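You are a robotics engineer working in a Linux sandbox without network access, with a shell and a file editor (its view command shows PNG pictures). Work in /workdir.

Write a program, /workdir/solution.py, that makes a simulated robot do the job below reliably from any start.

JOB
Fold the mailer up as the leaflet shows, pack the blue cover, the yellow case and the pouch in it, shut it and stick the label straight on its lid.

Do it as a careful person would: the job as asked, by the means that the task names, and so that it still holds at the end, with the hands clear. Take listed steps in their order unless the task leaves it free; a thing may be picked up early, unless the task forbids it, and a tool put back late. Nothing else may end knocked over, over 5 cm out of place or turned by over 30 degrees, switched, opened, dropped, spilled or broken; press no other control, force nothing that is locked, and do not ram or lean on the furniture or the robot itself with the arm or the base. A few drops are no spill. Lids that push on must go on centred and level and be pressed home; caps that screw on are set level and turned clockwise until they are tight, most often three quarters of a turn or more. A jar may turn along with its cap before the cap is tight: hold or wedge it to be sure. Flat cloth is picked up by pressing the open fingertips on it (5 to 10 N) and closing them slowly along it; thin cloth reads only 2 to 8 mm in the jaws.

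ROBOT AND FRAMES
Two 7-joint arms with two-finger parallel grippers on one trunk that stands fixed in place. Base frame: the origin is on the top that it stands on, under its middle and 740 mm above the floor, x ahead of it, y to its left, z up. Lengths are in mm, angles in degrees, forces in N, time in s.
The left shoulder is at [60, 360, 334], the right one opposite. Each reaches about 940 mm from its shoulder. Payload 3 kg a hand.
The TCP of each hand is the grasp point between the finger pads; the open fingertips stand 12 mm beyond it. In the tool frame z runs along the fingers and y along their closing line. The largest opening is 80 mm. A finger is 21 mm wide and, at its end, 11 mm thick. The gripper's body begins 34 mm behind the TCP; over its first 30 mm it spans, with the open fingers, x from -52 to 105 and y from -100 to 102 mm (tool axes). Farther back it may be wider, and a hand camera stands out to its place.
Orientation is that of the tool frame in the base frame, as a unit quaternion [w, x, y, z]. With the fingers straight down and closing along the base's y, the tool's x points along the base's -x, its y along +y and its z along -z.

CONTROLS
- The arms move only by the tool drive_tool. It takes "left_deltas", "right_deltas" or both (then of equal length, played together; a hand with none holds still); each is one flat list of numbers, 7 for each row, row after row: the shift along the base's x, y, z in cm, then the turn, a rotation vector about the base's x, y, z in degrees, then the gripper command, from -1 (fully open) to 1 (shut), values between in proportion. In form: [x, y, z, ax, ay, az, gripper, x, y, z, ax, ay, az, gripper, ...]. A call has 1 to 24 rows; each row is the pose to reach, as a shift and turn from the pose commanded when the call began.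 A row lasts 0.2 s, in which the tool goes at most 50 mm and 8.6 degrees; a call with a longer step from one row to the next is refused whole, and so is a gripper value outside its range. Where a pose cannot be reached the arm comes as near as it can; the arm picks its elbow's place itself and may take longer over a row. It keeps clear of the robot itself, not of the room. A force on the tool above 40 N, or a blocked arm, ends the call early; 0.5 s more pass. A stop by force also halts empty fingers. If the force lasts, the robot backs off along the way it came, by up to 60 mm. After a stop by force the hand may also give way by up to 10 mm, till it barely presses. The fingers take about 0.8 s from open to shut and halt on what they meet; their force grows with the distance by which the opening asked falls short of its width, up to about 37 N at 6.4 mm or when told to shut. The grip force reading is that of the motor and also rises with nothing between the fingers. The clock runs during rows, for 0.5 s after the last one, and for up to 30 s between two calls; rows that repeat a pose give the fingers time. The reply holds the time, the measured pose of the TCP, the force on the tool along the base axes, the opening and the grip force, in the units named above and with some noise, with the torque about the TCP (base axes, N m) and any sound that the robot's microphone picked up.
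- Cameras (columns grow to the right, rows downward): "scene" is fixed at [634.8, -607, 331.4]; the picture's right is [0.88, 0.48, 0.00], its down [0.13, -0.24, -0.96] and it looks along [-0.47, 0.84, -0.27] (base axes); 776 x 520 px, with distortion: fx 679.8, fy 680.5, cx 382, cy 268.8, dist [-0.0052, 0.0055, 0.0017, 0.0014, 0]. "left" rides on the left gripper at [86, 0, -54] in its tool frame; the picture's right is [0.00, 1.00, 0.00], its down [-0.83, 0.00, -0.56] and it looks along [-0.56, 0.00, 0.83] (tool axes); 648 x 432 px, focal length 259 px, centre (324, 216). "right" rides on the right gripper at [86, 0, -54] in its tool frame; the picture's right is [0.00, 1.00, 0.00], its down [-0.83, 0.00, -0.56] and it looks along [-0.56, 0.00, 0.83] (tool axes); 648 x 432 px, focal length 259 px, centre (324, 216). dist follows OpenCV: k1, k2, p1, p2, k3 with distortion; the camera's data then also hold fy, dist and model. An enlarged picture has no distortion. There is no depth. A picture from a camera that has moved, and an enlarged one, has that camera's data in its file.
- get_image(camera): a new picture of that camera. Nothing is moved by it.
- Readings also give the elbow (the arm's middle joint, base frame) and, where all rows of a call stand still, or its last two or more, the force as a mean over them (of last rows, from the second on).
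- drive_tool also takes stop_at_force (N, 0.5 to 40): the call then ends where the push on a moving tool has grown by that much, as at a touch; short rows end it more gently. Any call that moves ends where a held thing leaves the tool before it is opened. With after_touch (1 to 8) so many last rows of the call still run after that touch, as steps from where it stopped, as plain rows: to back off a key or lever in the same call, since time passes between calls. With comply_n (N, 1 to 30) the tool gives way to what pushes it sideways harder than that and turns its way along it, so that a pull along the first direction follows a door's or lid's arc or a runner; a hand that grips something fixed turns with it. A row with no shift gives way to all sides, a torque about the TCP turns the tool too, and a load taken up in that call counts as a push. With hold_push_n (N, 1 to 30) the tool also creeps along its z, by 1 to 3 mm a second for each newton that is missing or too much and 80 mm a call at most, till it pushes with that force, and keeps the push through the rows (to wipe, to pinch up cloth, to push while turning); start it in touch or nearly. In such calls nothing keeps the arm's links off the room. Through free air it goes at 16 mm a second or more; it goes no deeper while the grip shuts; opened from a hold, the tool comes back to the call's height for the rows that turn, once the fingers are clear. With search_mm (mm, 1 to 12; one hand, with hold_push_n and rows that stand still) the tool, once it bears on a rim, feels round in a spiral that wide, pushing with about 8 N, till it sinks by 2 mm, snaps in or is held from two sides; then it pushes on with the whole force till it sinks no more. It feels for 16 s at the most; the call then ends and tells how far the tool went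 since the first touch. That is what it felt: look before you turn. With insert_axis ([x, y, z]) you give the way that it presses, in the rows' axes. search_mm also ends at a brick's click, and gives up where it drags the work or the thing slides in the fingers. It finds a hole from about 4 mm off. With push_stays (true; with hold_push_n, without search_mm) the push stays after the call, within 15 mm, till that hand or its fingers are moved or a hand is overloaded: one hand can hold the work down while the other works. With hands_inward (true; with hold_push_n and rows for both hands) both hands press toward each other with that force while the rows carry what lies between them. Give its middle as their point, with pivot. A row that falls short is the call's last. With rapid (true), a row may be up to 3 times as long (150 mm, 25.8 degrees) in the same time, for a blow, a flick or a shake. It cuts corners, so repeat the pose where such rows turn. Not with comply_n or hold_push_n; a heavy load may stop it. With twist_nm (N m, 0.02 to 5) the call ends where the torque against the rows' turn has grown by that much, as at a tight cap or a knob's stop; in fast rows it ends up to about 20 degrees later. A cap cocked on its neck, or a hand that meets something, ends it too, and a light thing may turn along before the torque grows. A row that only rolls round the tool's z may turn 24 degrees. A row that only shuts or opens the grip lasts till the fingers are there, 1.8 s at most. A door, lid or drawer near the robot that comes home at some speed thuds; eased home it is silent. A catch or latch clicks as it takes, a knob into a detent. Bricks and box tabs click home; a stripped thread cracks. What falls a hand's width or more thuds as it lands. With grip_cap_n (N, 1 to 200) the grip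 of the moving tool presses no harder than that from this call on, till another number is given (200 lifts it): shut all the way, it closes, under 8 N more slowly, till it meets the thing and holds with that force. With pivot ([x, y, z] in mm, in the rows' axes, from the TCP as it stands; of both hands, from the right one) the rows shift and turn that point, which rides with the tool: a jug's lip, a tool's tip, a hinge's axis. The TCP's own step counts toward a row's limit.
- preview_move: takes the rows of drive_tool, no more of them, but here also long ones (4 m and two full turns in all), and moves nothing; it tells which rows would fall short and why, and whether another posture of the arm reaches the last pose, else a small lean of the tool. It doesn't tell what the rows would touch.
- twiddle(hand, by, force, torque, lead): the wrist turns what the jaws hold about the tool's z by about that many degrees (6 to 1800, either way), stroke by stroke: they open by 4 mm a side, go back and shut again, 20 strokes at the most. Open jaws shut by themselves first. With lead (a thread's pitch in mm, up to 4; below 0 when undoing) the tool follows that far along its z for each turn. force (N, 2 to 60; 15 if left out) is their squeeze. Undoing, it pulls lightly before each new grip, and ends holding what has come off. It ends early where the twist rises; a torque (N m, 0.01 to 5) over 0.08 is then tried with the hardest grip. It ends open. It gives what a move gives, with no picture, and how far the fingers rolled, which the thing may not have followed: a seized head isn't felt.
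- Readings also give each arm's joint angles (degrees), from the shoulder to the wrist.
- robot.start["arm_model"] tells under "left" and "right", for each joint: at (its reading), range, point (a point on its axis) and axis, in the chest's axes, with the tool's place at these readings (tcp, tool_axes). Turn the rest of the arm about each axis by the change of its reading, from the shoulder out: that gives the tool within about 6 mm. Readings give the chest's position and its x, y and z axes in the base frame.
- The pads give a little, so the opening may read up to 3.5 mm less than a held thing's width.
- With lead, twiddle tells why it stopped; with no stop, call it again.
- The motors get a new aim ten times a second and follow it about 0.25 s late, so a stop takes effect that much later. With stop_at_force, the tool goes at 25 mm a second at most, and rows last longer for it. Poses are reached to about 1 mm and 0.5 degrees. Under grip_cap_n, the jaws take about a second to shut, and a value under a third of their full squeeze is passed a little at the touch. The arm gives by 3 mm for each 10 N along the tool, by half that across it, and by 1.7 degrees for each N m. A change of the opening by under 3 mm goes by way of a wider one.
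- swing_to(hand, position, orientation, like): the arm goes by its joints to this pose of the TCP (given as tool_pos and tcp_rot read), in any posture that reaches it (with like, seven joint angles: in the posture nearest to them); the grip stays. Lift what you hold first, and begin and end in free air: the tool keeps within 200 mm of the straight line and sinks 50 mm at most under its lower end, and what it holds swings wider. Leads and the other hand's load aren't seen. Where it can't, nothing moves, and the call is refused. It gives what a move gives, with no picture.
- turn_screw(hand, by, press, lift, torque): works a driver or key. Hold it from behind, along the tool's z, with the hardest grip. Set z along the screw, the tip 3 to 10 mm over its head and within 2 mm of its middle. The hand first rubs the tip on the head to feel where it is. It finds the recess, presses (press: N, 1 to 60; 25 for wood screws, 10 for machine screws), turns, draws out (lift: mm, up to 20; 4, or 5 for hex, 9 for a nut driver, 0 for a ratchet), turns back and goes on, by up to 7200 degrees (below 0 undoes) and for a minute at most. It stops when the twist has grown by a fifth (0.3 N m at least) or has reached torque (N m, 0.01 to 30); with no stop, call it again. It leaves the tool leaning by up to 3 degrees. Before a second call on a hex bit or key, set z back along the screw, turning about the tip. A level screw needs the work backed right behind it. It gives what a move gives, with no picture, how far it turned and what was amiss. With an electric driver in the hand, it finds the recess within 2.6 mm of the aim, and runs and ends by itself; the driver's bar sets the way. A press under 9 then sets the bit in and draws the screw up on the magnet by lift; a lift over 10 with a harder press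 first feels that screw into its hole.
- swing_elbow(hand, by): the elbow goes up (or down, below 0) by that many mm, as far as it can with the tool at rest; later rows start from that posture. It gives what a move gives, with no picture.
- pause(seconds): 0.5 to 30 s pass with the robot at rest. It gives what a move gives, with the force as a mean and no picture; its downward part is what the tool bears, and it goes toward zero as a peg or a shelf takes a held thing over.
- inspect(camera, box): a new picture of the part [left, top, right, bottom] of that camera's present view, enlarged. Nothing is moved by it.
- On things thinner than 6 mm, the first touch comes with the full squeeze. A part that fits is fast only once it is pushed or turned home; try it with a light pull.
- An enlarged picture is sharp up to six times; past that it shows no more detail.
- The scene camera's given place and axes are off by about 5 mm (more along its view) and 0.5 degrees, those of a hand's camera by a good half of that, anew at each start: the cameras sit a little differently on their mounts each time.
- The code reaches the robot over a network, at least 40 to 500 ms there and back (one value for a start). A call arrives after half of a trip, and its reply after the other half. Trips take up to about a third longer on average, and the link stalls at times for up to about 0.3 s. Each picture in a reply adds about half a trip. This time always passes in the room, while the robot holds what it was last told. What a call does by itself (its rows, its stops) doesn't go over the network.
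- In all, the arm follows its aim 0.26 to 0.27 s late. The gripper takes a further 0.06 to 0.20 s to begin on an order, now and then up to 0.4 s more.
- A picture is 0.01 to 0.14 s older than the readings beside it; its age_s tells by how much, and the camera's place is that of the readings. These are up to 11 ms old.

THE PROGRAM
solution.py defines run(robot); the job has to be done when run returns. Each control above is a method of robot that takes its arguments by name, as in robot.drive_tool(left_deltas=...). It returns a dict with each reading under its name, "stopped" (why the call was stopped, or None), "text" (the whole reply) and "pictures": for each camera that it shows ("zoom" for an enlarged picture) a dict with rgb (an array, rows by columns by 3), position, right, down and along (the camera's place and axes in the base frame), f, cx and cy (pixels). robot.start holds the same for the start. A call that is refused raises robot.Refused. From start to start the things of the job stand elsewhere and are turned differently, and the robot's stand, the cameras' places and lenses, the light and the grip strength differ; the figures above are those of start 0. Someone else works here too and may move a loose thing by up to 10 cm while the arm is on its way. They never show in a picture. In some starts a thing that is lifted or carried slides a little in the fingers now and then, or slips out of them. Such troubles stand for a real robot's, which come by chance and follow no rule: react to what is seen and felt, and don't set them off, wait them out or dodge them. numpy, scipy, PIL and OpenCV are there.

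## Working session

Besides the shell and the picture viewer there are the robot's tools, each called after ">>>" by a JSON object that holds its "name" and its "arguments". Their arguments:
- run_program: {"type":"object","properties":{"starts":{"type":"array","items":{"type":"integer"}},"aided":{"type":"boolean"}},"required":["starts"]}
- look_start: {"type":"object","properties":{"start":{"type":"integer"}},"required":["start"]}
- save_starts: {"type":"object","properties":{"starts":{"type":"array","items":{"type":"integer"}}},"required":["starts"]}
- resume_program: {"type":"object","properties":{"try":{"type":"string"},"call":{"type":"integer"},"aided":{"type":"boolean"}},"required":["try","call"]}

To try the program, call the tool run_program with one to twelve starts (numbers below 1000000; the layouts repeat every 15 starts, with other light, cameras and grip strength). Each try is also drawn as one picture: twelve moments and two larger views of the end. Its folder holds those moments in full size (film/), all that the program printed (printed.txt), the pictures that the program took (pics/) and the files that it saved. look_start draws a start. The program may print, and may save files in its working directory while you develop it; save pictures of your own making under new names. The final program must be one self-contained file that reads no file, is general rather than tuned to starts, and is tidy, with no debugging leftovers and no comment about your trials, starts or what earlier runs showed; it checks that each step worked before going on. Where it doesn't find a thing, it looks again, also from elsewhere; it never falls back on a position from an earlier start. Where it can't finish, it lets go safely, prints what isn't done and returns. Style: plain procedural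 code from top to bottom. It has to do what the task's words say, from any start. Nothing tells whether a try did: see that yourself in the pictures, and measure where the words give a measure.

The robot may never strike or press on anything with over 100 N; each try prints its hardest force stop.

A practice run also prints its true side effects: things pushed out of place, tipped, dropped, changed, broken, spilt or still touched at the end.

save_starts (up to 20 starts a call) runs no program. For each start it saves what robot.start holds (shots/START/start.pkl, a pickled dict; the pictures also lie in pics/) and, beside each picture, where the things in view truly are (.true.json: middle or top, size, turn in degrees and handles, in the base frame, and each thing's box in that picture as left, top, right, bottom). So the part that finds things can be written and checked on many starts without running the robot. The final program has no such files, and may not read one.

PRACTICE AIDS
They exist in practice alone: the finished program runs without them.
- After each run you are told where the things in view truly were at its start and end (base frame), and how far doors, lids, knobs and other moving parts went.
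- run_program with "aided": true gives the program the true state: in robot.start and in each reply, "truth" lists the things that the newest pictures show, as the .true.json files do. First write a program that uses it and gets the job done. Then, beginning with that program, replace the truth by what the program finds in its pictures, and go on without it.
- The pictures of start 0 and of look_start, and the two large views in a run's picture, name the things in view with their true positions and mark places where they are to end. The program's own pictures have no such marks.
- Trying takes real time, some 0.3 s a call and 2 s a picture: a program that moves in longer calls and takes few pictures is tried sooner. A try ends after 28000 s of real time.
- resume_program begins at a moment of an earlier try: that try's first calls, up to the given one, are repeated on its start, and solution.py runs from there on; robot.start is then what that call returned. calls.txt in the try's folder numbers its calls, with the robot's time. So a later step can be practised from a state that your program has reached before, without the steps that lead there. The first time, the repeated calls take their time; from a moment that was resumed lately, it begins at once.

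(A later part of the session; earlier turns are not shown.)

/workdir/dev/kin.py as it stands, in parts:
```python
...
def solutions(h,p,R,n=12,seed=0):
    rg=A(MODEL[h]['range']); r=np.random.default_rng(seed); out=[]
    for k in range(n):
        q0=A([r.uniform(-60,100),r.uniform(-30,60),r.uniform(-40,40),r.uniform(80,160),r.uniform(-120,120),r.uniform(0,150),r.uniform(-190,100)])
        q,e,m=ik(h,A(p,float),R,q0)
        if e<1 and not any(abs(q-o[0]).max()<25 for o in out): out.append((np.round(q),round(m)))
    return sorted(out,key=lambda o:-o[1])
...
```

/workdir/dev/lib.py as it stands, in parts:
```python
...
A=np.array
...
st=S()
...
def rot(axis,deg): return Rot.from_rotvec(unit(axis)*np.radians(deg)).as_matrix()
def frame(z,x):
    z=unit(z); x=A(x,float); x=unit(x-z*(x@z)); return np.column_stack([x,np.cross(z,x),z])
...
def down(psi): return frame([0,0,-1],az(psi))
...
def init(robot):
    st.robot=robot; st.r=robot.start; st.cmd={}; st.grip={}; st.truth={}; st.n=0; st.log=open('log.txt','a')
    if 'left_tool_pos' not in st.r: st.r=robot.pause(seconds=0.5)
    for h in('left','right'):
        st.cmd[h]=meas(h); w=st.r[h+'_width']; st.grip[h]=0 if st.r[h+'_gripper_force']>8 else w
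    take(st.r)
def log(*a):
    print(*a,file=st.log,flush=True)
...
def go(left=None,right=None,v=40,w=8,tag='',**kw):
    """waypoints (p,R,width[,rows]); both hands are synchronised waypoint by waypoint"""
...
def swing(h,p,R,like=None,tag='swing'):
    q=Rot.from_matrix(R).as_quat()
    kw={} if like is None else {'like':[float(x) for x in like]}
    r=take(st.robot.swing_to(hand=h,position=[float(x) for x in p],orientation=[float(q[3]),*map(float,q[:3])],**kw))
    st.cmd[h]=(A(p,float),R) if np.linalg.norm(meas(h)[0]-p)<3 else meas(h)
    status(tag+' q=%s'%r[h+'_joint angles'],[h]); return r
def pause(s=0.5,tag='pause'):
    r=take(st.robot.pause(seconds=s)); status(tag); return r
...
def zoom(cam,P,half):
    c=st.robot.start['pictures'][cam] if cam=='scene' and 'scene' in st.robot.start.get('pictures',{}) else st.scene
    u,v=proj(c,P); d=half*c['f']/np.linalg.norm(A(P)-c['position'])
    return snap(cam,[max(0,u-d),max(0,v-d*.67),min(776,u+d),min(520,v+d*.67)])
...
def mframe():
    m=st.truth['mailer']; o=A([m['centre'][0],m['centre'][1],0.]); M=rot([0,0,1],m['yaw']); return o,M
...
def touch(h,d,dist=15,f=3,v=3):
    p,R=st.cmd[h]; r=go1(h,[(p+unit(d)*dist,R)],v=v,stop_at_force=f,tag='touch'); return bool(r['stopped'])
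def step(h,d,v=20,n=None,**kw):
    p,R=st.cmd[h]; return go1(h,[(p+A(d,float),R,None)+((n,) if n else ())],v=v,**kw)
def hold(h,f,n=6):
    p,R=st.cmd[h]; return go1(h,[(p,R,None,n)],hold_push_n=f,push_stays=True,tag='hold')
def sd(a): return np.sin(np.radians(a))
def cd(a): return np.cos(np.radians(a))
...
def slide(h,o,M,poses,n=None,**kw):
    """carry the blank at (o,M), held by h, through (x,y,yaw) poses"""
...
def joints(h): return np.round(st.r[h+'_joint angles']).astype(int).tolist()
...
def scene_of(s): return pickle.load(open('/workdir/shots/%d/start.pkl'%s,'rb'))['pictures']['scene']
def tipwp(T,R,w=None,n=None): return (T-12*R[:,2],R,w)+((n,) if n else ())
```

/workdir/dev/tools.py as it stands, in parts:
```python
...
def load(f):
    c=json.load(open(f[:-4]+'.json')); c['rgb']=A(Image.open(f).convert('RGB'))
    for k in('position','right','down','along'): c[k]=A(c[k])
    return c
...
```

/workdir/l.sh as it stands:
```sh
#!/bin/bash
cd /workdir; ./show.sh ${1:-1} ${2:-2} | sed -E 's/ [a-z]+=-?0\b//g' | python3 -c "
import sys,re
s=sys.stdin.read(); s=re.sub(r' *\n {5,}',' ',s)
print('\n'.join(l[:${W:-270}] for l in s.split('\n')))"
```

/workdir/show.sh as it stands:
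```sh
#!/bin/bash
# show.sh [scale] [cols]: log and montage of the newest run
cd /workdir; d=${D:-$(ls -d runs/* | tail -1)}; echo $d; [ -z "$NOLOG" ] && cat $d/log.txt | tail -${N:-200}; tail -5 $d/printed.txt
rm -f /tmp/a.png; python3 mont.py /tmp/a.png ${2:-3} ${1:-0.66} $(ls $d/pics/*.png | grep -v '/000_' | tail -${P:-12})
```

View /workdir/runs/024_start11/film.png

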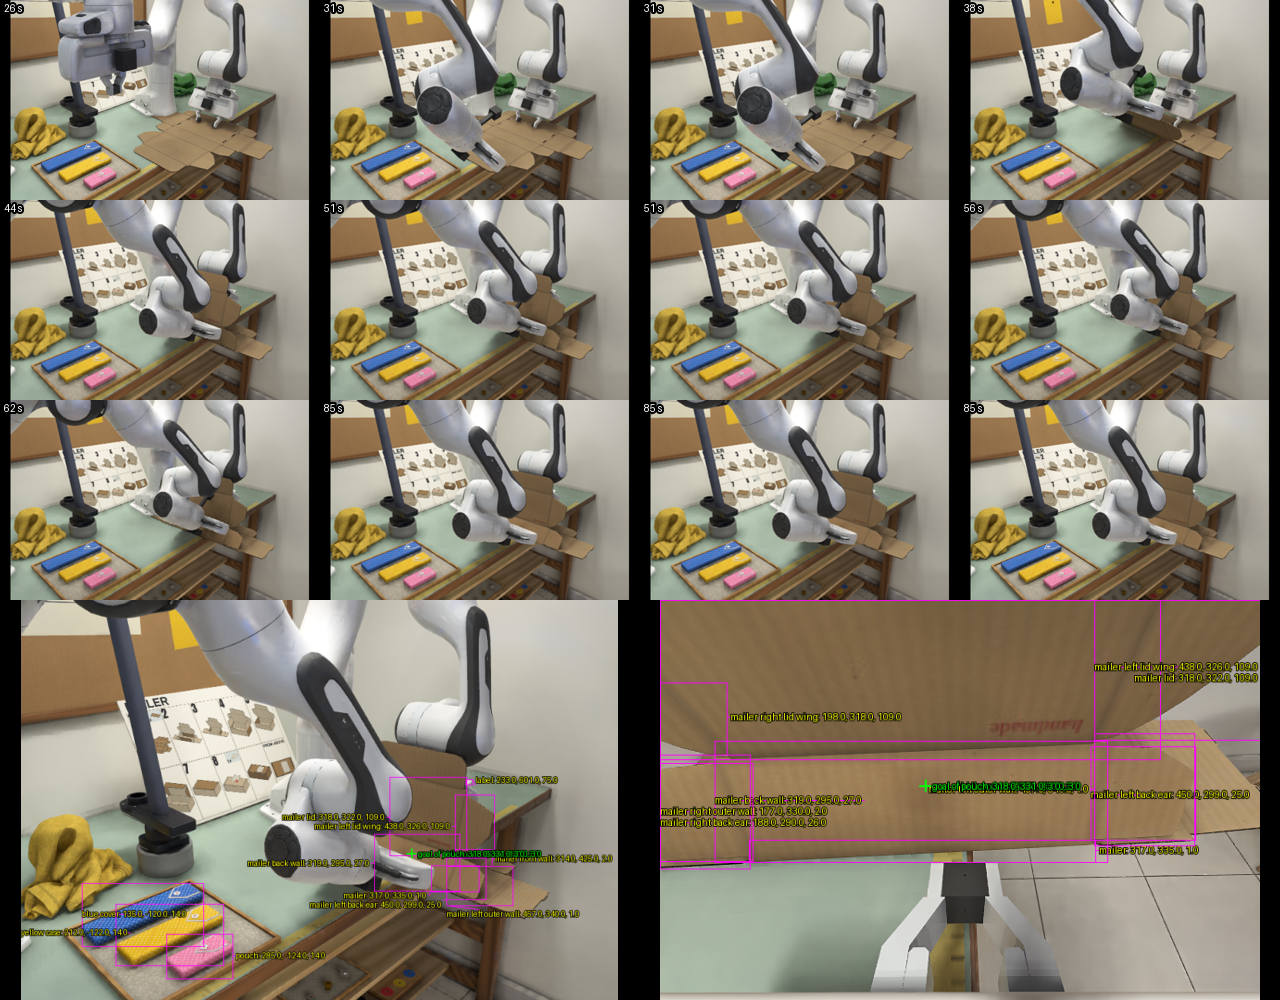

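```bash
cd /workdir; for t in 022 023; do cat runs/${t}_start11/solution.py; cat runs/${t}_start11/calls.txt | cut -c1-100 | tail -24; done; cat runs/023_start11/log.txt | cut -c1-260; cat runs/008_start11/solution.py
```

```text
import sys; sys.path.insert(0,'/workdir/dev')
from lib import *
def run(robot):
    init(robot); st.scene=robot.start.get('pictures',{}).get('scene') or scene_of(11)
    o,M=mframe(); X,Y,Z=M.T
    go(right=[(A([400,-150,300]),down(180),0)])
    z=Y*cd(45)+X*sd(45); R=frame(z,-np.cross(Z,z)); p=o-95*X-114*Y+1.5*Z
    swing('left',p-80*z+120*Z+A([40,0,0]),R,like=[36,60,-2,86,-8,118,-96])
    go(left=[(p-50*z+A([20,0,0]),R,30),(p-30*z,R,30)]); go(left=[(p,R,30)],v=10); go(left=[(p,R,0,3)])
    o,M=slide('left',o,M,[(290,264,91),(315,335,180)]); X,Y,Z=M.T
    p,R=st.cmd['left']
    go(left=[(p,R,40,3),(p-40*R[:,2]+A([30,0,0]),R),(p-40*R[:,2]+A([40,0,150]),R)])
    R=frame(-Z*cd(28)+sd(28)*Y,-Y); p=o+20*X-36*Y+18.5*Z
    swing('left',p+100*Z+A([30,0,0]),R,like=[1,13,-6,166,80,29,-180])
    go(left=[(p-25*R[:,2],R,60),(p-6*R[:,2],R,60)]); touch('left',R[:,2],v=2); hold('left',25)
    def aim(p): return frame(-Y*cd(p)-Z*sd(p),Z)
    def P(x,r,t): return o+x*X+59*Y+1.5*Z+r*(Y*cd(t)+Z*sd(t))
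    R1=aim(55)
    go(right=[tipwp(P(-62,258,0)+80*Z,R1,0)])
    go(right=[tipwp(P(-62,258,0)-4*Z,R1)],v=20); go(right=[tipwp(P(-62,240,0)-4*Z,R1),tipwp(P(-62,222,2),R1)],v=6)
    go(right=[tipwp(P(-62+t*.3,215,t),aim(np.interp(t,[10,60],[55,22]))) for t in range(5,51,5)],v=20,tag='50')
    go(right=[tipwp(P(-62+t*.3,215,t),aim(np.interp(t,[10,60],[55,22]))) for t in range(55,96,5)],v=20,tag='95')
    log(joints('right')); snap('scene')
    def C(t):
        R=aim(np.interp(t,[100,140],[22,35])); return tipwp(P(-30,48,t)+1.5*(Y*sd(t)-Z*cd(t))+10.5*R[:,0]*np.clip((t-90)/40,0,1),R)
    go(right=[C(92)],v=15,tag='down')
    for a,b in((95,121),(125,146),(150,161)):
        go(right=[C(t) for t in range(a,b,5)],v=8,tag=str(b))
    log(joints('right')); zoom('scene',o+60*Z,250)
    go(right=[C(t) for t in range(150,59,-10)],v=15,tag='back')
    step('right',120*Y+20*Z); zoom('scene',o+60*Z,250)
3 8.0 s drive_tool
4 9.2 s drive_tool
5 10.8 s drive_tool
6 16.2 s drive_tool
7 17.1 s drive_tool
8 19.9 s drive_tool
9 23.2 s swing_to
10 24.6 s drive_tool
11 26.2 s drive_tool
12 28.0 s drive_tool
13 31.8 s drive_tool
14 33.4 s drive_tool
15 35.5 s drive_tool
16 38.1 s drive_tool
17 40.7 s drive_tool
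18 40.7 s get_image
19 43.7 s drive_tool
20 45.5 s drive_tool
21 47.1 s drive_tool
22 48.3 s drive_tool
23 48.3 s inspect
24 50.9 s drive_tool
25 52.9 s drive_tool
26 52.9 s inspect
import sys; sys.path.insert(0,'/workdir/dev')
from lib import *
def run(robot):
    init(robot); st.scene=scene_of(11)
    o,M=mframe(); X,Y,Z=M.T
    def aim(p,l=0): return rot(Y,-l)@frame(-Y*cd(p)-Z*sd(p),Z)
    def P(x,r,t): return o+x*X+59*Y+1.5*Z+r*(Y*cd(t)+Z*sd(t))
    R1=aim(48,18); log(R1[:,2]@X)
    go(right=[tipwp(P(-62,256,0)+80*Z,R1,0)])
    go(right=[tipwp(P(-62,256,0)-19*Z,R1)],v=20); go(right=[tipwp(P(-62,233,0)-19*Z,R1),tipwp(P(-62,220,0),R1)],v=6)
    def Q(t): return tipwp(P(-62+t*.3,215,t),aim(np.interp(t,[10,60],[48,22]),np.interp(t,[10,50],[18,0])))
    go(right=[Q(t) for t in range(5,51,5)],v=20,tag='50')
    go(right=[Q(t) for t in range(55,96,5)],v=20,tag='95')
    log(joints('right')); snap('scene')
    def C(t):
        R=aim(np.interp(t,[100,140],[22,35])); return tipwp(P(-30,48,t)+1.5*(Y*sd(t)-Z*cd(t))+10.5*R[:,0]*np.clip((t-90)/40,0,1),R)
    go(right=[C(92)],v=15,tag='down')
    for a,b in((95,121),(125,146),(150,161)):
        go(right=[C(t) for t in range(a,b,5)],v=8,tag=str(b))
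    log(joints('right')); zoom('scene',o+60*Z,250)
    go(right=[C(t) for t in range(150,59,-10)],v=15,tag='back')
    step('right',120*Y+20*Z); zoom('scene',o+60*Z,250)
3 7.9 s drive_tool
4 9.0 s drive_tool
5 10.6 s drive_tool
6 16.0 s drive_tool
7 16.9 s drive_tool
8 19.9 s drive_tool
9 23.1 s swing_to
10 24.5 s drive_tool
11 26.1 s drive_tool
12 27.9 s drive_tool
13 31.4 s drive_tool
14 33.0 s drive_tool
15 35.2 s drive_tool
16 38.5 s drive_tool
17 40.9 s drive_tool
18 41.0 s get_image
19 44.2 s drive_tool
20 46.1 s drive_tool
21 47.7 s drive_tool
22 48.8 s drive_tool
23 48.9 s inspect
24 51.5 s drive_tool
25 53.5 s drive_tool
26 53.5 s inspect
0.22964438035431925
[1 t31]  | L [296.1, 370.5, 18.0] F[-2.9, 4.8, 24.1] w59.6 | R [377.3, 9.0, 89.7] F[0.1, -0.5, -0.5] w0.0  
       M[315, 334, 1] y-180 t0 bw=-0 fw=0 lfe=0 llw=0 low=0 rbe=0 rfe=0 row=0 rwt=0 tft=-0
[2 t33]  | L [296.1, 370.4, 18.0] F[-1.9, 4.7, 24.2] w59.6 | R [378.9, 11.8, -10.1] F[2.3, -0.4, 0.8] w0.0  
       M[315, 334, 1] y-180 t0 bw=-0 fw=0 lfe=0 llw=0 low=0 l=-0 rfe=0 row=0 rwt=0 tft=-0
[3 t35]  | L [296.3, 371.4, 18.0] F[-1.5, 8.8, 23.5] w59.6 | R [383.7, 38.5, 10.3] F[3.8, -16.0, 1.7] w0.0  
       M[316, 335, 1] y-179 t0 bw=1 fw=0 lfe=0 llw=0 low=0 l=4 rfe=0 row=0 rwt=0 tft=1
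[4 t38] 50 | L [295.8, 370.3, 18.1] F[-1.9, 4.5, 24.4] w59.5 | R [362.5, 123.9, 169.7] F[0.1, -1.7, -0.5] w0.0  
       M[314, 334, 1] y179 t0 bw=39 fw=0 lfe=0 llw=0 l=17 rbe=0 rfe=0 row=0 rwt=0 tft=5
[5 t41] 95 | L [295.8, 370.2, 18.1] F[-1.7, 5.2, 23.7] w59.5 | R [348.5, 282.2, 220.0] F[-0.1, -1.2, 0.8] w0.0  
       M[314, 334, 1] y179 t0 bw=85 fw=0 lfe=0 llw=0 l=15 rbe=0 rfe=0 row=0 rwt=0 tft=4
[44, 27, 21, 110, 129, 27, 29]
[6] snap scene 
       M[314, 334, 1] y179 t0 bw=85 fw=0 lfe=0 llw=0 low=0 l=15 rbe=0 rfe=0 rlw=0 row=0 tft=4
[7 t44] down | L [295.9, 370.1, 18.1] F[-2.6, 5.5, 22.8] w59.5 | R [343.0, 262.8, 55.1] F[-0.1, -3.1, 2.1] w0.0  
       M[314, 334, 1] y180 t0 bw=94 fw=0 lbe=0 lfe=0 llw=0 low=0 l=4 rbe=0 rfe=0 row=-0 tft=1
[8 t46] 121 | L [296.1, 370.3, 18.1] F[-1.8, 4.3, 23.3] w59.5 | R [344.7, 286.3, 54.1] F[0.4, -9.4, -1.0] w0.0  
       M[315, 334, 1] y180 t0 bw=117 fw=0 lbe=0 llw=0 low=0 l=-16 rbe=0 rfe=0 rlw=0 row=-0 tft=-4
[9 t48] 146 | L [296.3, 371.0, 17.9] F[-0.8, 5.7, 26.5] w59.6 | R [345.9, 302.5, 46.2] F[1.5, -14.7, 9.1] w0.0  
       M[316, 336, 1] y-179 t0 bw=137 fw=0 lbe=-4 llw=0 low=-0 l=-41 rbe=-4 rfe=0 rlw=0 row=-0 tft=-4
[10 t49] 161 | L [296.4, 371.5, 17.8] F[-0.7, 6.5, 24.8] w59.6 | R [346.5, 308.1, 41.0] F[-2.1, -20.8, 18.4] w0.0  
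       M[316, 337, 1] y-179 t0 bw=146 fw=0 lbe=-23 llw=0 low=-0 l=-52 rbe=-23 rfe=0 rlw=0 row=-0 tft=-4
[53, 51, 16, 91, 127, 17, 26]
[11] snap scene 
       M[316, 337, 1] y-179 t0 bw=146 fw=0 lbe=-24 llw=0 low=-0 l=-52 rbe=-24 rfe=0 rlw=0 row=-0
[12 t52] back | L [296.4, 371.3, 17.9] F[-1.4, 5.8, 23.0] w59.6 | R [343.1, 237.2, 47.3] F[0.1, -0.4, 0.2] w0.0  
       M[316, 336, 1] y-179 t0 bw=120 fw=0 lbe=-9 llw=0 low=-0 l=-22 rbe=-9 rfe=0 rlw=0 row=-0
[13 t54]  | L [296.4, 371.0, 17.9] F[-2.6, 7.1, 28.8] w59.7 | R [345.4, 119.7, 68.2] F[0.6, 0.5, -1.2] w0.0  
       M[316, 336, 1] y-179 t0 bw=120 fw=0 lfe=0 low=-0 l=-21 rbe=-9 rfe=0 rlw=0 row=-0 rwt=0
[14] snap scene 
       M[316, 336, 1] y-179 t0 bw=120 fw=0 lbe=-9 lfe=0 llw=0 low=-0 l=-21 rbe=-9 rfe=0 rlw=0 row=-0
import sys; sys.path.insert(0,'/workdir/dev')
from lib import *
def run(robot):
    init(robot)
    p1,R1=st.cmd['right']
    go(right=[(None,None,80,4),(p1+A([0,0,70]),None,80)]); pause(1); pause(5); pause(15)
    snap('scene')
```

```bash
cd /workdir
python3 - <<'EOF'
import json,pickle
for s in range(15):
    d=pickle.load(open(f'/workdir/shots/{s}/start.pkl','rb'))
    T={}
    for c in('scene','left','right'):
        t=json.load(open(f'/workdir/shots/{s}/pics/000_{c}.true.json'))
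        for x in (t if isinstance(t,list) else t['things']): T[x['name']]=x
    f=lambda n:(T[n]['centre'][:2],T[n]['yaw']) if n in T else None
    print(s,'M',f('mailer'),'B',f('blue cover'),'Y',f('yellow case'),'P',f('pouch'),'L',f('label'),'L',d['left_tool_pos'],'R',d['right_tool_pos'])
EOF
```

```text
0 M ([231.0, 250.0], 97.0) B ([275.0, -148.0], -94.0) Y ([198.0, -143.0], -94.0) P ([126.0, -138.0], -94.0) L ([174.0, 623.0], 103.0) L [356.5, 536.5, 259.5] R [553.3, 101.8, 256.3]
1 M ([221.0, 233.0], 92.0) B ([115.0, -141.0], 93.0) Y ([191.0, -138.0], 93.0) P ([264.0, -134.0], 93.0) L ([236.0, 634.0], 101.0) L [395.6, 530.0, 266.5] R [578.4, 16.9, 303.0]
2 M ([275.0, 225.0], 102.0) B ([180.0, -182.0], 89.0) Y ([257.0, -183.0], 89.0) P ([330.0, -184.0], 89.0) L ([286.0, 633.0], 123.0) L [513.3, 433.3, 313.0] R [694.2, -359.9, 240.7]
3 M ([197.0, 250.0], 84.0) B ([135.0, -125.0], 89.0) Y ([212.0, -126.0], 89.0) P ([285.0, -126.0], 89.0) L ([187.0, 628.0], 117.0) L [323.5, 401.3, 324.5] R [652.6, 47.2, 286.4]
4 M ([219.0, 200.0], 59.0) B ([314.0, -185.0], -93.0) Y ([237.0, -181.0], -93.0) P ([164.0, -178.0], -93.0) L ([248.0, 559.0], 105.0) L [459.7, 428.0, 318.1] R [484.9, 21.7, 255.5]
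5 M ([220.0, 238.0], 102.0) B ([107.0, -162.0], 90.0) Y ([184.0, -163.0], 90.0) P ([257.0, -163.0], 90.0) L ([231.0, 586.0], 60.0) L [386.5, 495.3, 238.0] R [638.7, 21.3, 256.1]
6 M ([218.0, 275.0], 71.0) B ([127.0, -148.0], 87.0) Y ([204.0, -151.0], 87.0) P ([277.0, -155.0], 87.0) L ([240.0, 579.0], 66.0) L [397.6, 476.6, 344.7] R [587.0, 109.1, 262.8]
7 M ([210.0, 211.0], 92.0) B ([175.0, -166.0], 78.0) Y ([250.0, -182.0], 78.0) P ([322.0, -197.0], 78.0) L ([248.0, 551.0], 97.0) L [361.1, 412.2, 317.3] R [694.4, -360.2, 240.8]
8 M ([242.0, 245.0], 103.0) B ([115.0, -142.0], 95.0) Y ([192.0, -134.0], 95.0) P ([264.0, -128.0], 95.0) L ([148.0, 624.0], 63.0) L [381.0, 422.5, 314.4] R [554.4, 79.2, 250.5]
9 M ([244.0, 242.0], 92.0) B ([112.0, -153.0], 89.0) Y ([189.0, -154.0], 89.0) P ([262.0, -155.0], 89.0) L ([241.0, 575.0], 90.0) L [412.3, 530.2, 250.8] R [476.9, 88.9, 273.1]
10 M ([229.0, 233.0], 96.0) B ([265.0, -143.0], -88.0) Y ([188.0, -146.0], -88.0) P ([115.0, -149.0], -88.0) L ([162.0, 624.0], 98.0) L [367.3, 459.0, 322.6] R [586.5, 83.1, 280.2]
11 M ([254.0, 264.0], 91.0) B ([135.0, -120.0], 88.0) Y ([212.0, -122.0], 88.0) P ([285.0, -124.0], 88.0) L ([233.0, 601.0], 101.0) L [449.7, 481.0, 300.9] R [617.8, 78.4, 279.9]
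12 M ([209.0, 259.0], 81.0) B ([170.0, -76.0], -1.0) Y ([168.0, -153.0], -1.0) P ([167.0, -226.0], -1.0) L ([222.0, 616.0], 68.0) L [417.0, 467.0, 242.4] R [550.8, 26.2, 276.6]
13 M ([256.0, 202.0], 99.0) B ([108.0, -155.0], 82.0) Y ([184.0, -166.0], 82.0) P ([256.0, -176.0], 82.0) L ([243.0, 623.0], 67.0) L [362.7, 448.1, 311.4] R [558.3, 41.1, 336.0]
14 M ([244.0, 265.0], 83.0) B ([178.0, -57.0], -1.0) Y ([176.0, -134.0], -1.0) P ([175.0, -207.0], -1.0) L ([182.0, 613.0], 68.0) L [326.7, 446.6, 320.2] R [603.1, 63.7, 250.0]
```

```bash
cd /workdir; cat > /tmp/t.py <<'EOF'
import sys; sys.path.insert(0,'/workdir/dev')
from lib import *; import kin
def wrist(h,q):
    t,R,P,W=kin.fk(h,q)
    a=np.linalg.lstsq(np.c_[W[4],-W[5]],P[5]-P[4],rcond=None)[0]; return P[4]+a[0]*W[4],W[5],P[3]
o=A([315,335,0.]); M=rot(Z,180); X,Y,_=M.T
for xc in (20,0):
  for lean in (15,22,28):
    for side in (0,10,18):
        R=rot(Y,-side)@frame(-Z*cd(lean)+sd(lean)*Y,-Y); p=o+xc*X-36*Y+18.5*Z
        for q,m in kin.solutions('left',p,R,n=8)[:3]:
            w,a6,e=wrist('left',q)
            print(xc,lean,side,q.astype(int).tolist(),m,'W',np.round(M.T@(w-o)),'ax',np.round(M.T@a6,1),'E',np.round(M.T@(e-o)))
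print(kin.MODEL['left']['range'])
EOF
python3 /tmp/t.py
```

```text
20 15 0 [-37, 24, 1, 162, -102, -12, -24] 12 W [  56. -169.  199.] ax [-0.9 -0.4 -0.1] E [  91. -147.  589.]
20 15 0 [19, 13, -13, 167, 94, 18, -178] 7 W [ 21.  -4. 241.] ax [ 1. -0. -0.] E [108.   6. 624.]
20 15 0 [68, -52, -123, 168, -99, 35, -48] 6 W [  84. -146.  204.] ax [-0.7 -0.7 -0.2] E [ 294. -307.  493.]
20 15 10 [37, 15, -32, 167, 70, 25, -153] 7 W [ 21. -14. 241.] ax [ 0.9 -0.4  0. ] E [109.  30. 621.]
20 15 10 [7, 12, -5, 168, 61, 19, -148] 6 W [ 26. -18. 242.] ax [ 0.9 -0.5  0. ] E [109. -14. 626.]
20 15 10 [97, -27, -132, 169, -56, 16, -67] 5 W [  66. -123.  222.] ax [-0.3 -0.9 -0.3] E [ 171. -209.  590.]
20 15 18 [33, 15, -31, 165, 51, 30, -137] 9 W [  7. -25. 244.] ax [ 0.7 -0.7  0.1] E [106.  21. 621.]
20 15 18 [-33, 13, 25, 168, 20, 21, -116] 6 W [ 27. -51. 243.] ax [ 0.5 -0.9 -0.1] E [115. -74. 625.]
20 22 0 [-36, 29, -2, 157, -113, -20, -16] 13 W [  45. -191.  180.] ax [-1.  -0.3 -0.1] E [  74. -160.  570.]
20 22 0 [11, 12, -12, 167, 88, 24, -178] 7 W [ 19. -32. 245.] ax [ 1. -0. -0.] E [110. -14. 626.]
20 22 0 [-36, 14, 32, 168, 82, 15, -177] 6 W [ 26. -32. 243.] ax [ 1.  -0.1 -0. ] E [112. -74. 624.]
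20 22 10 [36, 16, -37, 166, 71, 33, -159] 8 W [ 14. -40. 243.] ax [ 0.9 -0.3  0. ] E [104.  23. 620.]
20 22 10 [3, 12, -6, 167, 63, 26, -154] 7 W [ 20. -39. 244.] ax [ 0.9 -0.4 -0. ] E [109. -26. 626.]
20 22 10 [91, -31, -130, 169, -46, 17, -79] 5 W [  72. -129.  217.] ax [-0.1 -0.9 -0.4] E [ 188. -232.  577.]
20 22 18 [73, -54, -119, 162, -67, 47, -61] 12 W [  39. -154.  210.] ax [-0.4 -0.8 -0.5] E [ 268. -313.  487.]
20 22 18 [29, 16, -32, 164, 56, 36, -145] 10 W [  3. -47. 242.] ax [ 0.8 -0.5  0. ] E [ 99.  12. 618.]
20 22 18 [-36, 14, 25, 167, 30, 25, -127] 7 W [ 23. -63. 241.] ax [ 0.7 -0.7 -0.1] E [114. -84. 622.]
20 28 0 [-39, 34, -1, 153, -119, -25, -12] 8 W [  41. -206.  159.] ax [-1.  -0.2 -0.1] E [  65. -180.  550.]
20 28 0 [62, -57, -127, 167, -84, 33, -68] 7 W [ 102. -161.  187.] ax [-0.4 -0.8 -0.4] E [ 334. -314.  464.]
20 28 0 [4, 12, -11, 167, 83, 30, -179] 7 W [ 21. -56. 244.] ax [ 1. -0. -0.] E [109. -31. 626.]
20 28 10 [32, 17, -37, 165, 71, 40, -163] 9 W [ 10. -58. 241.] ax [ 1.  -0.3  0. ] E [ 97.  15. 617.]
20 28 10 [68, -54, -123, 165, -69, 38, -69] 9 W [  73. -160.  199.] ax [-0.3 -0.8 -0.5] E [ 296. -312.  483.]
20 28 10 [-1, 13, -7, 166, 63, 32, -158] 8 W [ 17. -60. 241.] ax [ 0.9 -0.3 -0. ] E [104. -38. 623.]
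20 28 18 [25, 17, -32, 162, 58, 42, -150] 12 W [ -7. -66. 242.] ax [ 0.9 -0.4  0. ] E [ 92.   3. 616.]
20 28 18 [77, -47, -123, 163, -52, 38, -74] 11 W [  50. -156.  207.] ax [-0.1 -0.8 -0.5] E [ 246. -296.  517.]
20 28 18 [0, 14, -9, 163, 50, 36, -144] 11 W [ -1. -68. 242.] ax [ 0.9 -0.5 -0. ] E [ 99. -38. 621.]
0 15 0 [-24, 26, -7, 157, -109, -17, -12] 16 W [  21. -170.  195.] ax [-1.  -0.2 -0.1] E [  65. -121.  582.]
0 15 0 [10, 13, -5, 165, 89, 16, -174] 9 W [  8.  -5. 243.] ax [ 1.  -0.1 -0. ] E [105.  -6. 623.]
0 15 0 [118, -23, -126, 173, 38, -5, -137] 1 W [ 61. -27. 235.] ax [ 0.7 -0.6 -0.2] E [ 117. -142.  606.]
0 15 10 [34, 15, -30, 165, 66, 26, -150] 9 W [  8. -16. 243.] ax [ 0.9 -0.5  0. ] E [107.  25. 621.]
0 15 10 [5, 13, -4, 166, 56, 19, -144] 8 W [ 14. -22. 241.] ax [ 0.8 -0.6 -0. ] E [104. -18. 623.]
0 15 10 [-36, 14, 31, 169, 33, 12, -128] 5 W [ 33. -36. 241.] ax [ 0.6 -0.8 -0.1] E [113. -76. 623.]
0 15 18 [30, 16, -30, 162, 49, 31, -135] 12 W [-11. -33. 245.] ax [ 0.7 -0.7  0. ] E [ 99.  17. 618.]
0 15 18 [-34, 14, 25, 165, 16, 22, -113] 9 W [  9. -57. 244.] ax [ 0.4 -0.9 -0.1] E [112. -79. 622.]
0 22 0 [-31, 30, -4, 152, -116, -22, -9] 11 W [  12. -198.  180.] ax [-1.  -0.1 -0. ] E [  61. -148.  566.]
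0 22 0 [5, 13, -7, 165, 84, 24, -175] 9 W [  8. -35. 243.] ax [ 1.  -0.1 -0. ] E [104. -22. 623.]
0 22 0 [-49, 17, 43, 167, 73, 10, -169] 7 W [ 20. -36. 243.] ax [ 1.  -0.2 -0.1] E [ 114. -101.  619.]
0 22 10 [33, 16, -34, 163, 68, 34, -156] 11 W [ -5. -39. 245.] ax [ 0.9 -0.4 -0. ] E [102.  20. 619.]
0 22 10 [74, -53, -121, 163, -72, 38, -61] 11 W [  47. -151.  205.] ax [-0.4 -0.8 -0.4] E [ 264. -312.  490.]
0 22 10 [1, 13, -5, 164, 60, 26, -151] 10 W [  2. -44. 244.] ax [ 0.9 -0.4 -0. ] E [104. -30. 623.]
0 22 18 [26, 17, -30, 161, 53, 37, -142] 13 W [-15. -52. 242.] ax [ 0.8 -0.6  0. ] E [ 92.   8. 615.]
0 22 18 [84, -45, -122, 161, -54, 37, -68] 13 W [  24. -143.  213.] ax [-0.2 -0.9 -0.5] E [ 212. -285.  526.]
0 22 18 [-37, 15, 26, 164, 27, 26, -124] 10 W [  5. -66. 242.] ax [ 0.6 -0.8 -0.1] E [111. -88. 620.]
0 28 0 [0, 13, -7, 164, 80, 30, -176] 10 W [  3. -58. 245.] ax [ 1.  -0.1 -0. ] E [104. -35. 623.]
0 28 0 [-46, 16, 36, 166, 70, 19, -171] 8 W [ 16. -56. 242.] ax [ 1.  -0.1 -0.1] E [ 115. -100.  619.]
0 28 0 [-36, 34, -1, 149, -121, -27, -7] 6 W [  10. -211.  162.] ax [-1.  -0.1 -0. ] E [  58. -170.  550.]
0 28 10 [28, 18, -34, 162, 69, 40, -160] 12 W [ -7. -63. 240.] ax [ 1.  -0.3  0. ] E [ 90.  11. 613.]
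0 28 10 [-3, 14, -5, 163, 60, 32, -155] 11 W [ -1. -62. 242.] ax [ 0.9 -0.4 -0. ] E [ 99. -40. 621.]
0 28 10 [-44, 16, 32, 165, 46, 24, -146] 9 W [ 12. -67. 241.] ax [ 0.9 -0.5 -0.1] E [ 114. -101.  618.]
0 28 18 [23, 18, -30, 159, 56, 43, -148] 15 W [-25. -68. 242.] ax [ 0.9 -0.5  0. ] E [ 86.   2. 612.]
0 28 18 [-41, 17, 27, 162, 32, 30, -131] 12 W [ -3. -81. 239.] ax [ 0.7 -0.7 -0.1] E [ 108. -103.  615.]
[[-164.0, 164.0], [-99.0, 99.0], [-164.0, 164.0], [6.0, 174.0], [-164.0, 164.0], [-33.0, 179.0], [-209.0, 119.0]]
```

```bash
cd /workdir; cat > dev/stg.py <<'EOF'
from lib import *
def pinch_flat(o,M):
    X,Y,Z=M.T; z=Y*cd(45)+X*sd(45); R=frame(z,-np.cross(Z,z)); p=o-95*X-114*Y+1.5*Z
    return p,R,z
def C_slide():
    o,M=mframe(); X,Y,Z=M.T
    go(right=[(A([400,-150,300]),down(180),0)])
    p,R,z=pinch_flat(o,M)
    swing('left',p-80*z+120*Z+A([40,0,0]),R,like=[36,60,-2,86,-8,118,-96])
    go(left=[(p-50*z+A([20,0,0]),R,30),(p-30*z,R,30)]); go(left=[(p,R,30)],v=10); go(left=[(p,R,0,3)])
    o,M=slide('left',o,M,[(290,264,91),(315,335,180)]); X,Y,Z=M.T
    p,R=st.cmd['left']; log(joints('left'))
    go(left=[(p,R,40,3),(p-40*R[:,2]+A([30,0,0]),R),(p-40*R[:,2]+A([40,0,150]),R)])
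def D_hold():
    o,M=mframe(); X,Y,Z=M.T
    R=frame(-Z*cd(22)+sd(22)*Y,-Y); p=o+15*X-36*Y+18.5*Z
    swing('left',p+100*Z+A([30,0,0]),R,like=[-34,29,-2,155,-113,-20,-14])
    go(left=[(p-25*R[:,2],R,60),(p-6*R[:,2],R,60)]); touch('left',R[:,2],v=2); hold('left',25); log(joints('left'))
def D_fold():
    o,M=mframe(); X,Y,Z=M.T
    def aim(p,l=0): return rot(Y,-l)@frame(-Y*cd(p)-Z*sd(p),Z)
    def P(x,r,t): return o+x*X+59*Y+1.5*Z+r*(Y*cd(t)+Z*sd(t))
    R1=aim(48,18)
    go(right=[tipwp(P(-62,256,0)+80*Z,R1,0)])
    go(right=[tipwp(P(-62,256,0)-19*Z,R1)],v=20); go(right=[tipwp(P(-62,233,0)-19*Z,R1),tipwp(P(-62,226,0)-4*Z,R1),tipwp(P(-62,220,0)+10*Z,R1)],v=6)
    def Q(t): return tipwp(P(-62+t*.3,215,t),aim(np.interp(t,[10,60],[48,22]),np.interp(t,[10,50],[18,0])))
    go(right=[Q(t) for t in range(5,96,5)],v=20,tag='95')
    def C(t):
        R=aim(np.interp(t,[100,140],[22,35])); return tipwp(P(-20,48,t)+1.5*(Y*sd(t)-Z*cd(t))+10.5*R[:,0]*np.clip((t-90)/40,0,1),R)
    go(right=[C(92)],v=15,tag='down')
    for a,b in((95,121),(125,146),(150,156)):
        go(right=[C(t) for t in range(a,b,5)],v=8,tag=str(b))
    zoom('scene',o+60*Z,250)
    go(right=[C(t) for t in range(150,49,-10)],v=15,tag='back')
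    step('right',120*Y+20*Z); zoom('scene',o+60*Z,250)
EOF
cat > solution.py <<'EOF'
import sys; sys.path.insert(0,'/workdir/dev')
from stg import *
def run(robot):
    init(robot); st.scene=scene_of(11)
    D_hold(); D_fold()
EOF
```

```text
(no output)
```

>>> {"name": "resume_program", "arguments": {"try": "022_start11", "call": 8, "aided": true}}

```text
start 11: the program ran to its end; ended at 55 s after 16 calls; force stops 0; side effects: order box is still touched; picture: runs/025_start11/film.png
truly, at the start (base frame, mm): mailer middle [254.0, 264.0, 2.0], turned 91.0 degrees; blue cover middle [135.0, -120.0, 14.0], turned 88.0 degrees; mailer inside top [250.0, 263.0, 3.0], turned 91.0 degrees; yellow case middle [212.0, -122.0, 14.0], turned 88.0 degrees; pouch middle [285.0, -124.0, 14.0], turned 88.0 degrees; label middle [233.0, 601.0, 75.0], turned 101.0 degrees; mailer right front ear middle [341.0, 397.0, 2.0], turned to -0.0 degrees (shut 90.0, open 0.0); mailer right inner wall middle [250.0, 473.0, 2.0], turned to 0.0 degrees (shut 90.0, open 0.0); mailer right wall top middle [251.0, 438.0, 2.0], turned to 0.0 degrees (shut 90.0, open 0.0); mailer right outer wall middle [251.0, 403.0, 2.0], turned to -0.0 degrees (shut 90.0, open 0.0); mailer front wall middle [345.0, 265.0, 2.0], turned to -0.0 degrees (shut 90.0, open 0.0); label feeder middle [196.0, 594.0, 38.0], turned 101.0 degrees; mailer left front ear middle [346.0, 134.0, 2.0], turned to -0.0 degrees (shut 90.0, open 0.0); mailer right back ear middle [162.0, 393.0, 2.0], turned to 0.0 degrees (shut 90.0, open 0.0)
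truly, at the end (base frame, mm): mailer middle [315.0, 334.0, 1.0], turned -180.0 degrees; blue cover middle [135.0, -120.0, 14.0], turned 89.0 degrees; yellow case middle [212.0, -122.0, 14.0], turned 89.0 degrees; pouch middle [285.0, -124.0, 14.0], turned 89.0 degrees; label middle [233.0, 601.0, 75.0], turned 101.0 degrees; mailer front wall middle [315.0, 424.0, 2.0], turned to 0.3 degrees (shut 90.0, open 0.0); mailer back wall middle [316.0, 262.0, 31.0], turned to 67.3 degrees (shut 90.0, open 0.0); mailer lid middle [316.0, 217.0, 106.0], turned to -12.8 degrees (shut 90.0, open 0.0); mailer tuck flap middle [316.0, 168.0, 176.0], turned to 0.5 degrees (shut 90.0, open 0.0); mailer right front ear middle [184.0, 422.0, 2.0], turned to 0.1 degrees (shut 90.0, open 0.0); mailer right outer wall middle [175.0, 333.0, 2.0], turned to -0.0 degrees (shut 90.0, open 0.0); mailer left lid wing middle [436.0, 217.0, 107.0], turned to 0.1 degrees (shut 90.0, open 0.0); mailer left front ear middle [446.0, 423.0, 2.0], turned to 0.5 degrees (shut 90.0, open 0.0); mailer left outer wall middle [455.0, 334.0, 1.0], turned to -0.2 degrees (shut 90.0, open 0.0); mailer right back ear middle [184.0, 261.0, 29.0], turned to -2.9 degrees (shut 90.0, open 0.0); mailer left back ear middle [447.0, 262.0, 29.0], turned to -2.9 degrees (shut 90.0, open 0.0)
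truly, parts that move: mailer right front ear turns from 90 (shut) to 0 (open) degrees: -0 at the start, -0 to 0.1 on the way, 0.1 at the end; mailer right inner wall turns from 90 (shut) to 0 (open) degrees: 0 at the start, 0 to 0 on the way, 0 at the end; mailer right wall top turns from 90 (shut) to 0 (open) degrees: 0 at the start, 0 to 0 on the way, 0 at the end; mailer right outer wall turns from 90 (shut) to 0 (open) degrees: -0 at the start, -0.2 to -0 on the way, -0 at the end; mailer front wall turns from 90 (shut) to 0 (open) degrees: -0 at the start, -0.5 to 0.3 on the way, 0.3 at the end; mailer left front ear turns from 90 (shut) to 0 (open) degrees: -0 at the start, -0 to 0.5 on the way, 0.5 at the end; mailer right back ear turns from 90 (shut) to 0 (open) degrees: 0 at the start, -14.8 to 0.1 on the way, -2.9 at the end; mailer left inner wall turns from 90 (shut) to 0 (open) degrees: 0 at the start, 0 to 0 on the way, 0 at the end
```

```bash
cd /workdir; ./l.sh
```

```text
runs/025_start11
[1 t25] swing q=[-35.9, 13.8, 9.5, 148.2, -146.2, -32.7, 32.5] | L [329.0, 370.0, 118.2] F[1.4, 0.0, -0.5] w39.6 M[315, 334, 2] y-180 t0
[2 t27]  | L [302.1, 372.9, 24.8] F[0.4, 0.1, -0.1] w59.7 | R [402.3, -147.4, 302.0] F[0.3, -0.3, 0.0] w0.0 M[315, 334, 2] y-180 t0
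[3 t28] touch | L [300.9, 369.9, 18.1] F[0.5, 0.0, 1.0] w59.7 | R [402.3, -147.6, 302.0] F[-0.3, 0.2, 1.2] w0.0 STOP:touch M[315, 334, 2] y-180 t0
   resync left [ 0.   0.  -0.5]
[4 t30] hold | L [300.9, 369.9, 17.6] F[-1.0, 7.4, 20.2] w59.7 | R [402.2, -147.7, 302.1] F[0.1, 0.0, -0.1] w0.0 M[315, 333, 1] y-180 t0
[-49, 32, 15, 150, -140, -15, 14]
[5 t34]  | L [301.0, 369.5, 17.5] F[-1.2, 7.2, 25.4] w59.7 | R [377.8, 7.7, 90.0] F[-1.0, 0.6, 0.2] w0.0 M[315, 333, 1] y-180 t0
[6 t36]  | L [301.0, 369.4, 17.6] F[-0.4, 6.6, 24.6] w59.7 | R [377.9, 9.7, -10.0] F[0.1, 0.2, 0.6] w0.0 M[315, 333, 1] y-180 t0
[7 t38]  | L [301.2, 370.0, 17.5] F[-0.7, 8.5, 25.2] w59.7 | R [381.8, 37.5, 19.2] F[4.1, -15.6, 1.6] w0.0 M[316, 334, 1] y-179 t0 bw=2 l=6 tft=2
[8 t43] 95 | L [300.7, 368.5, 17.7] F[-1.5, 5.3, 24.9] w59.7 | R [347.9, 281.9, 221.7] F[0.2, -0.8, 0.8] w0.0 M[314, 332, 1] y179 t0 bw=83 l=18 tft=3
[9 t46] down | L [300.7, 368.3, 17.7] F[-1.0, 4.0, 24.8] w59.7 | R [334.3, 261.7, 53.8] F[0.0, -2.9, 1.6] w0.0 M[314, 332, 1] y179 t0 bw=95 l=6
[10 t48] 121 | L [300.8, 368.4, 17.7] F[-0.5, 4.1, 25.1] w59.7 | R [334.8, 286.7, 56.4] F[0.1, -5.0, -1.1] w0.0 M[315, 332, 1] y179 t0 bw=118 l=3
[11 t49] 146 | L [301.1, 369.3, 17.5] F[-1.2, 5.4, 24.2] w59.7 | R [335.9, 302.0, 48.8] F[-1.4, -15.9, 9.9] w0.0 M[315, 333, 1] y-180 t0 bw=136 lbe=-2 l=-24 rbe=-2
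[12 t50] 156 | L [301.2, 369.6, 17.5] F[-1.3, 6.0, 24.1] w59.7 | R [336.3, 306.0, 44.8] F[-1.6, -17.3, 18.7] w0.0 M[315, 334, 1] y-180 t0 bw=142 lbe=-14 l=-35 rbe=-14
[13] snap scene M[315, 334, 1] y-180 t0 bw=142 lbe=-15 l=-35 rbe=-15
[14 t53] back | L [301.2, 369.4, 17.5] F[-0.9, 6.1, 24.6] w59.7 | R [334.6, 230.8, 42.3] F[-0.4, -0.2, -0.9] w0.0 M[315, 334, 1] y-180 t0 bw=78 lbe=-3 l=-13 rbe=-3
[15 t55]  | L [301.1, 369.2, 17.5] F[0.0, 5.2, 24.5] w59.7 | R [334.6, 108.6, 63.4] F[1.0, -0.4, 0.6] w0.0 M[315, 334, 1] y-180 t0 bw=67 l=-13 rbe=-3
[16] snap scene M[315, 334, 1] y-180 t0 bw=67 l=-13 rbe=-3
```

```bash
cd /workdir; cat > solution.py <<'EOF'
import sys; sys.path.insert(0,'/workdir/dev')
from stg import *
def run(robot):
    init(robot); st.scene=scene_of(11)
    o,M=mframe(); X,Y,Z=M.T
    def aim(p,l=0): return rot(Y,-l)@frame(-Y*cd(p)-Z*sd(p),Z)
    def P(x,r,t): return o+x*X+59*Y+1.5*Z+r*(Y*cd(t)+Z*sd(t))
    def C(t):
        R=aim(np.interp(t,[100,140],[22,35])); return tipwp(P(-20,48,t)+1.5*(Y*sd(t)-Z*cd(t))+10.5*R[:,0]*np.clip((t-90)/40,0,1),R)
    go(right=[C(135)],v=8); pause(1); pause(10); pause(20)
    for k in range(3):
        go(right=[C(t) for t in range(130,49,-10)],v=15,tag='back'); step('right',60*Y-5*Z); pause(3)
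        if k<2: go(right=[C(t) for t in range(50,156,5)],v=12,tag='fold')
EOF
```

```text
(no output)
```

>>> {"name": "resume_program", "arguments": {"try": "025_start11", "call": 20, "aided": true}}

```text
start 11: the program ran to its end; ended at 119 s after 17 calls; force stops 0; side effects: order box is still touched; picture: runs/026_start11/film.png
truly, at the start (base frame, mm): mailer middle [254.0, 264.0, 2.0], turned 91.0 degrees; blue cover middle [135.0, -120.0, 14.0], turned 88.0 degrees; mailer inside top [250.0, 263.0, 3.0], turned 91.0 degrees; yellow case middle [212.0, -122.0, 14.0], turned 88.0 degrees; pouch middle [285.0, -124.0, 14.0], turned 88.0 degrees; label middle [233.0, 601.0, 75.0], turned 101.0 degrees; mailer right front ear middle [341.0, 397.0, 2.0], turned to -0.0 degrees (shut 90.0, open 0.0); mailer right inner wall middle [250.0, 473.0, 2.0], turned to 0.0 degrees (shut 90.0, open 0.0); mailer right wall top middle [251.0, 438.0, 2.0], turned to 0.0 degrees (shut 90.0, open 0.0); mailer right outer wall middle [251.0, 403.0, 2.0], turned to -0.0 degrees (shut 90.0, open 0.0); mailer front wall middle [345.0, 265.0, 2.0], turned to -0.0 degrees (shut 90.0, open 0.0); label feeder middle [196.0, 594.0, 38.0], turned 101.0 degrees; mailer left front ear middle [346.0, 134.0, 2.0], turned to -0.0 degrees (shut 90.0, open 0.0); mailer right back ear middle [162.0, 393.0, 2.0], turned to 0.0 degrees (shut 90.0, open 0.0)
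truly, at the end (base frame, mm): mailer middle [316.0, 334.0, 1.0], turned -179.0 degrees; blue cover middle [135.0, -120.0, 14.0], turned 89.0 degrees; yellow case middle [212.0, -121.0, 14.0], turned 89.0 degrees; pouch middle [285.0, -123.0, 14.0], turned 89.0 degrees; label middle [233.0, 601.0, 75.0], turned 101.0 degrees; mailer front wall middle [314.0, 424.0, 2.0], turned to 0.2 degrees (shut 90.0, open 0.0); mailer back wall middle [317.0, 269.0, 33.0], turned to 78.7 degrees (shut 90.0, open 0.0); mailer lid middle [318.0, 237.0, 114.0], turned to -15.8 degrees (shut 90.0, open 0.0); mailer right outer wall middle [176.0, 332.0, 2.0], turned to -0.0 degrees (shut 90.0, open 0.0); mailer left lid wing middle [438.0, 238.0, 115.0], turned to 0.1 degrees (shut 90.0, open 0.0); mailer left back ear middle [448.0, 268.0, 30.0], turned to -6.6 degrees (shut 90.0, open 0.0); mailer right back ear middle [186.0, 264.0, 31.0], turned to -6.6 degrees (shut 90.0, open 0.0); mailer left front ear middle [445.0, 425.0, 2.0], turned to 0.4 degrees (shut 90.0, open 0.0); mailer tuck flap middle [318.0, 198.0, 191.0], turned to 0.5 degrees (shut 90.0, open 0.0); mailer left outer wall middle [456.0, 336.0, 1.0], turned to -0.1 degrees (shut 90.0, open 0.0); mailer right lid wing middle [197.0, 234.0, 115.0], turned to 0.1 degrees (shut 90.0, open 0.0)
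truly, parts that move: mailer right front ear turns from 90 (shut) to 0 (open) degrees: -0 at the start, -0 to 0.1 on the way, 0.1 at the end; mailer right inner wall turns from 90 (shut) to 0 (open) degrees: 0 at the start, 0 to 0 on the way, 0 at the end; mailer right wall top turns from 90 (shut) to 0 (open) degrees: 0 at the start, 0 to 0 on the way, 0 at the end; mailer right outer wall turns from 90 (shut) to 0 (open) degrees: -0 at the start, -0.1 to -0 on the way, -0 at the end; mailer front wall turns from 90 (shut) to 0 (open) degrees: -0 at the start, -0 to 0.2 on the way, 0.2 at the end; mailer left front ear turns from 90 (shut) to 0 (open) degrees: -0 at the start, -0 to 0.5 on the way, 0.4 at the end; mailer right back ear turns from 90 (shut) to 0 (open) degrees: 0 at the start, -20.4 to 0.1 on the way, -6.6 at the end; mailer left wall top turns from 90 (shut) to 0 (open) degrees: 0 at the start, 0 to 0 on the way, 0 at the end
```

```bash
cd /workdir; ./l.sh | cut -d'|' -f1,3
```

```text
runs/026_start11
[1 t51]  | R [336.2, 305.0, 46.4] F[2.5, -11.1, 5.3] w0.0 M[315, 334, 1] y-180 t0 bw=141 lbe=-14 l=-33 rbe=-14
[2 t52] pause | R [336.1, 304.9, 46.8] F[2.7, -11.5, 4.9] w0.0 M[315, 334, 1] y-180 t0 bw=140 lbe=-12 l=-32 rbe=-12
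[3 t63] pause | R [336.1, 305.4, 47.6] F[3.1, -11.2, 5.5] w0.0 M[315, 335, 1] y-179 t0 bw=139 lbe=-11 l=-31 rbe=-11
[4 t83] pause | R [336.2, 305.9, 47.8] F[3.4, -10.3, 6.0] w0.0 M[315, 335, 1] y-179 t0 bw=139 lbe=-10 l=-30 rbe=-10
   resync right [-4.2  5.3 -5. ]
[5 t86] back | R [330.8, 237.2, 36.8] F[-0.8, 0.4, -0.2] w0.0 M[315, 335, 1] y-179 t0 bw=79 lbe=-3 l=-13 rbe=-3
[6 t87]  | R [331.7, 179.6, 32.5] F[0.1, 0.0, 0.0] w0.0 M[315, 335, 1] y-179 t0 bw=77 lbe=-3 l=-13 rbe=-3
[7 t91] pause | R [331.5, 179.7, 32.3] F[-0.0, 0.0, 0.1] w0.0 M[315, 334, 1] y-179 t0 bw=77 lbe=-3 l=-13 rbe=-3
[8 t96] fold | R [337.4, 307.4, 49.5] F[-0.9, -13.0, 9.2] w0.0 M[315, 334, 1] y-179 t0 bw=139 lbe=-8 l=-30 rbe=-8
[9 t97] fold | R [337.8, 310.9, 45.8] F[-5.0, -19.9, 19.4] w0.0 M[316, 335, 1] y-179 t0 bw=144 lbe=-20 l=-40 rbe=-20
[10 t100] back | R [338.4, 232.3, 41.0] F[0.0, 0.2, -0.7] w0.0 M[316, 335, 1] y-179 t0 bw=80 lbe=-6 l=-15 rbe=-6
[11 t101]  | R [338.0, 172.6, 35.4] F[0.4, -0.1, 0.1] w0.0 M[316, 335, 1] y-179 t0 bw=78 lbe=-6 l=-15 rbe=-6
[12 t105] pause | R [337.9, 172.7, 35.5] F[-0.1, 0.0, 0.1] w0.0 M[316, 334, 1] y-179 t0 bw=78 lbe=-6 l=-15 rbe=-6
[13 t110] fold | R [337.4, 305.4, 49.5] F[-0.1, -7.9, 5.0] w0.0 M[316, 334, 1] y-179 t0 bw=137 lbe=-7 l=-28 rbe=-7
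[14 t111] fold | R [337.7, 309.6, 45.1] F[-2.9, -17.6, 17.0] w0.0 M[316, 335, 1] y-179 t0 bw=144 lbe=-20 l=-40 rbe=-20
[15 t114] back | R [336.3, 234.0, 42.0] F[-0.9, -0.8, -0.2] w0.0 M[316, 334, 1] y-179 t0 bw=81 lbe=-7 l=-16 rbe=-7
[16 t115]  | R [338.0, 173.0, 37.6] F[0.0, 0.8, -0.2] w0.0 M[316, 334, 1] y-179 t0 bw=79 lbe=-7 l=-16 rbe=-7
[17 t119] pause | R [337.9, 173.4, 37.5] F[0.0, 0.1, 0.1] w0.0 M[316, 334, 1] y-179 t0 bw=79 lbe=-7 l=-16 rbe=-7
ls: cannot access 'runs/026_start11/pics/*.png': No such file or directory
Traceback (most recent call last):
  File "/workdir/mont.py", line 11, in <module>
    mont(sys.argv[4:],sys.argv[1],int(sys.argv[2]),float(sys.argv[3]))
    ~~~~^^^^^^^^^^^^^^^^^^^^^^^^^^^^^^^^^^^^^^^^^^^^^^^^^^^^^^^^^^^^^^
  File "/workdir/mont.py", line 6, in mont
    w=max(i.width for i in ims);h=max(i.height for i in ims)
ValueError: max() iterable argument is empty
```

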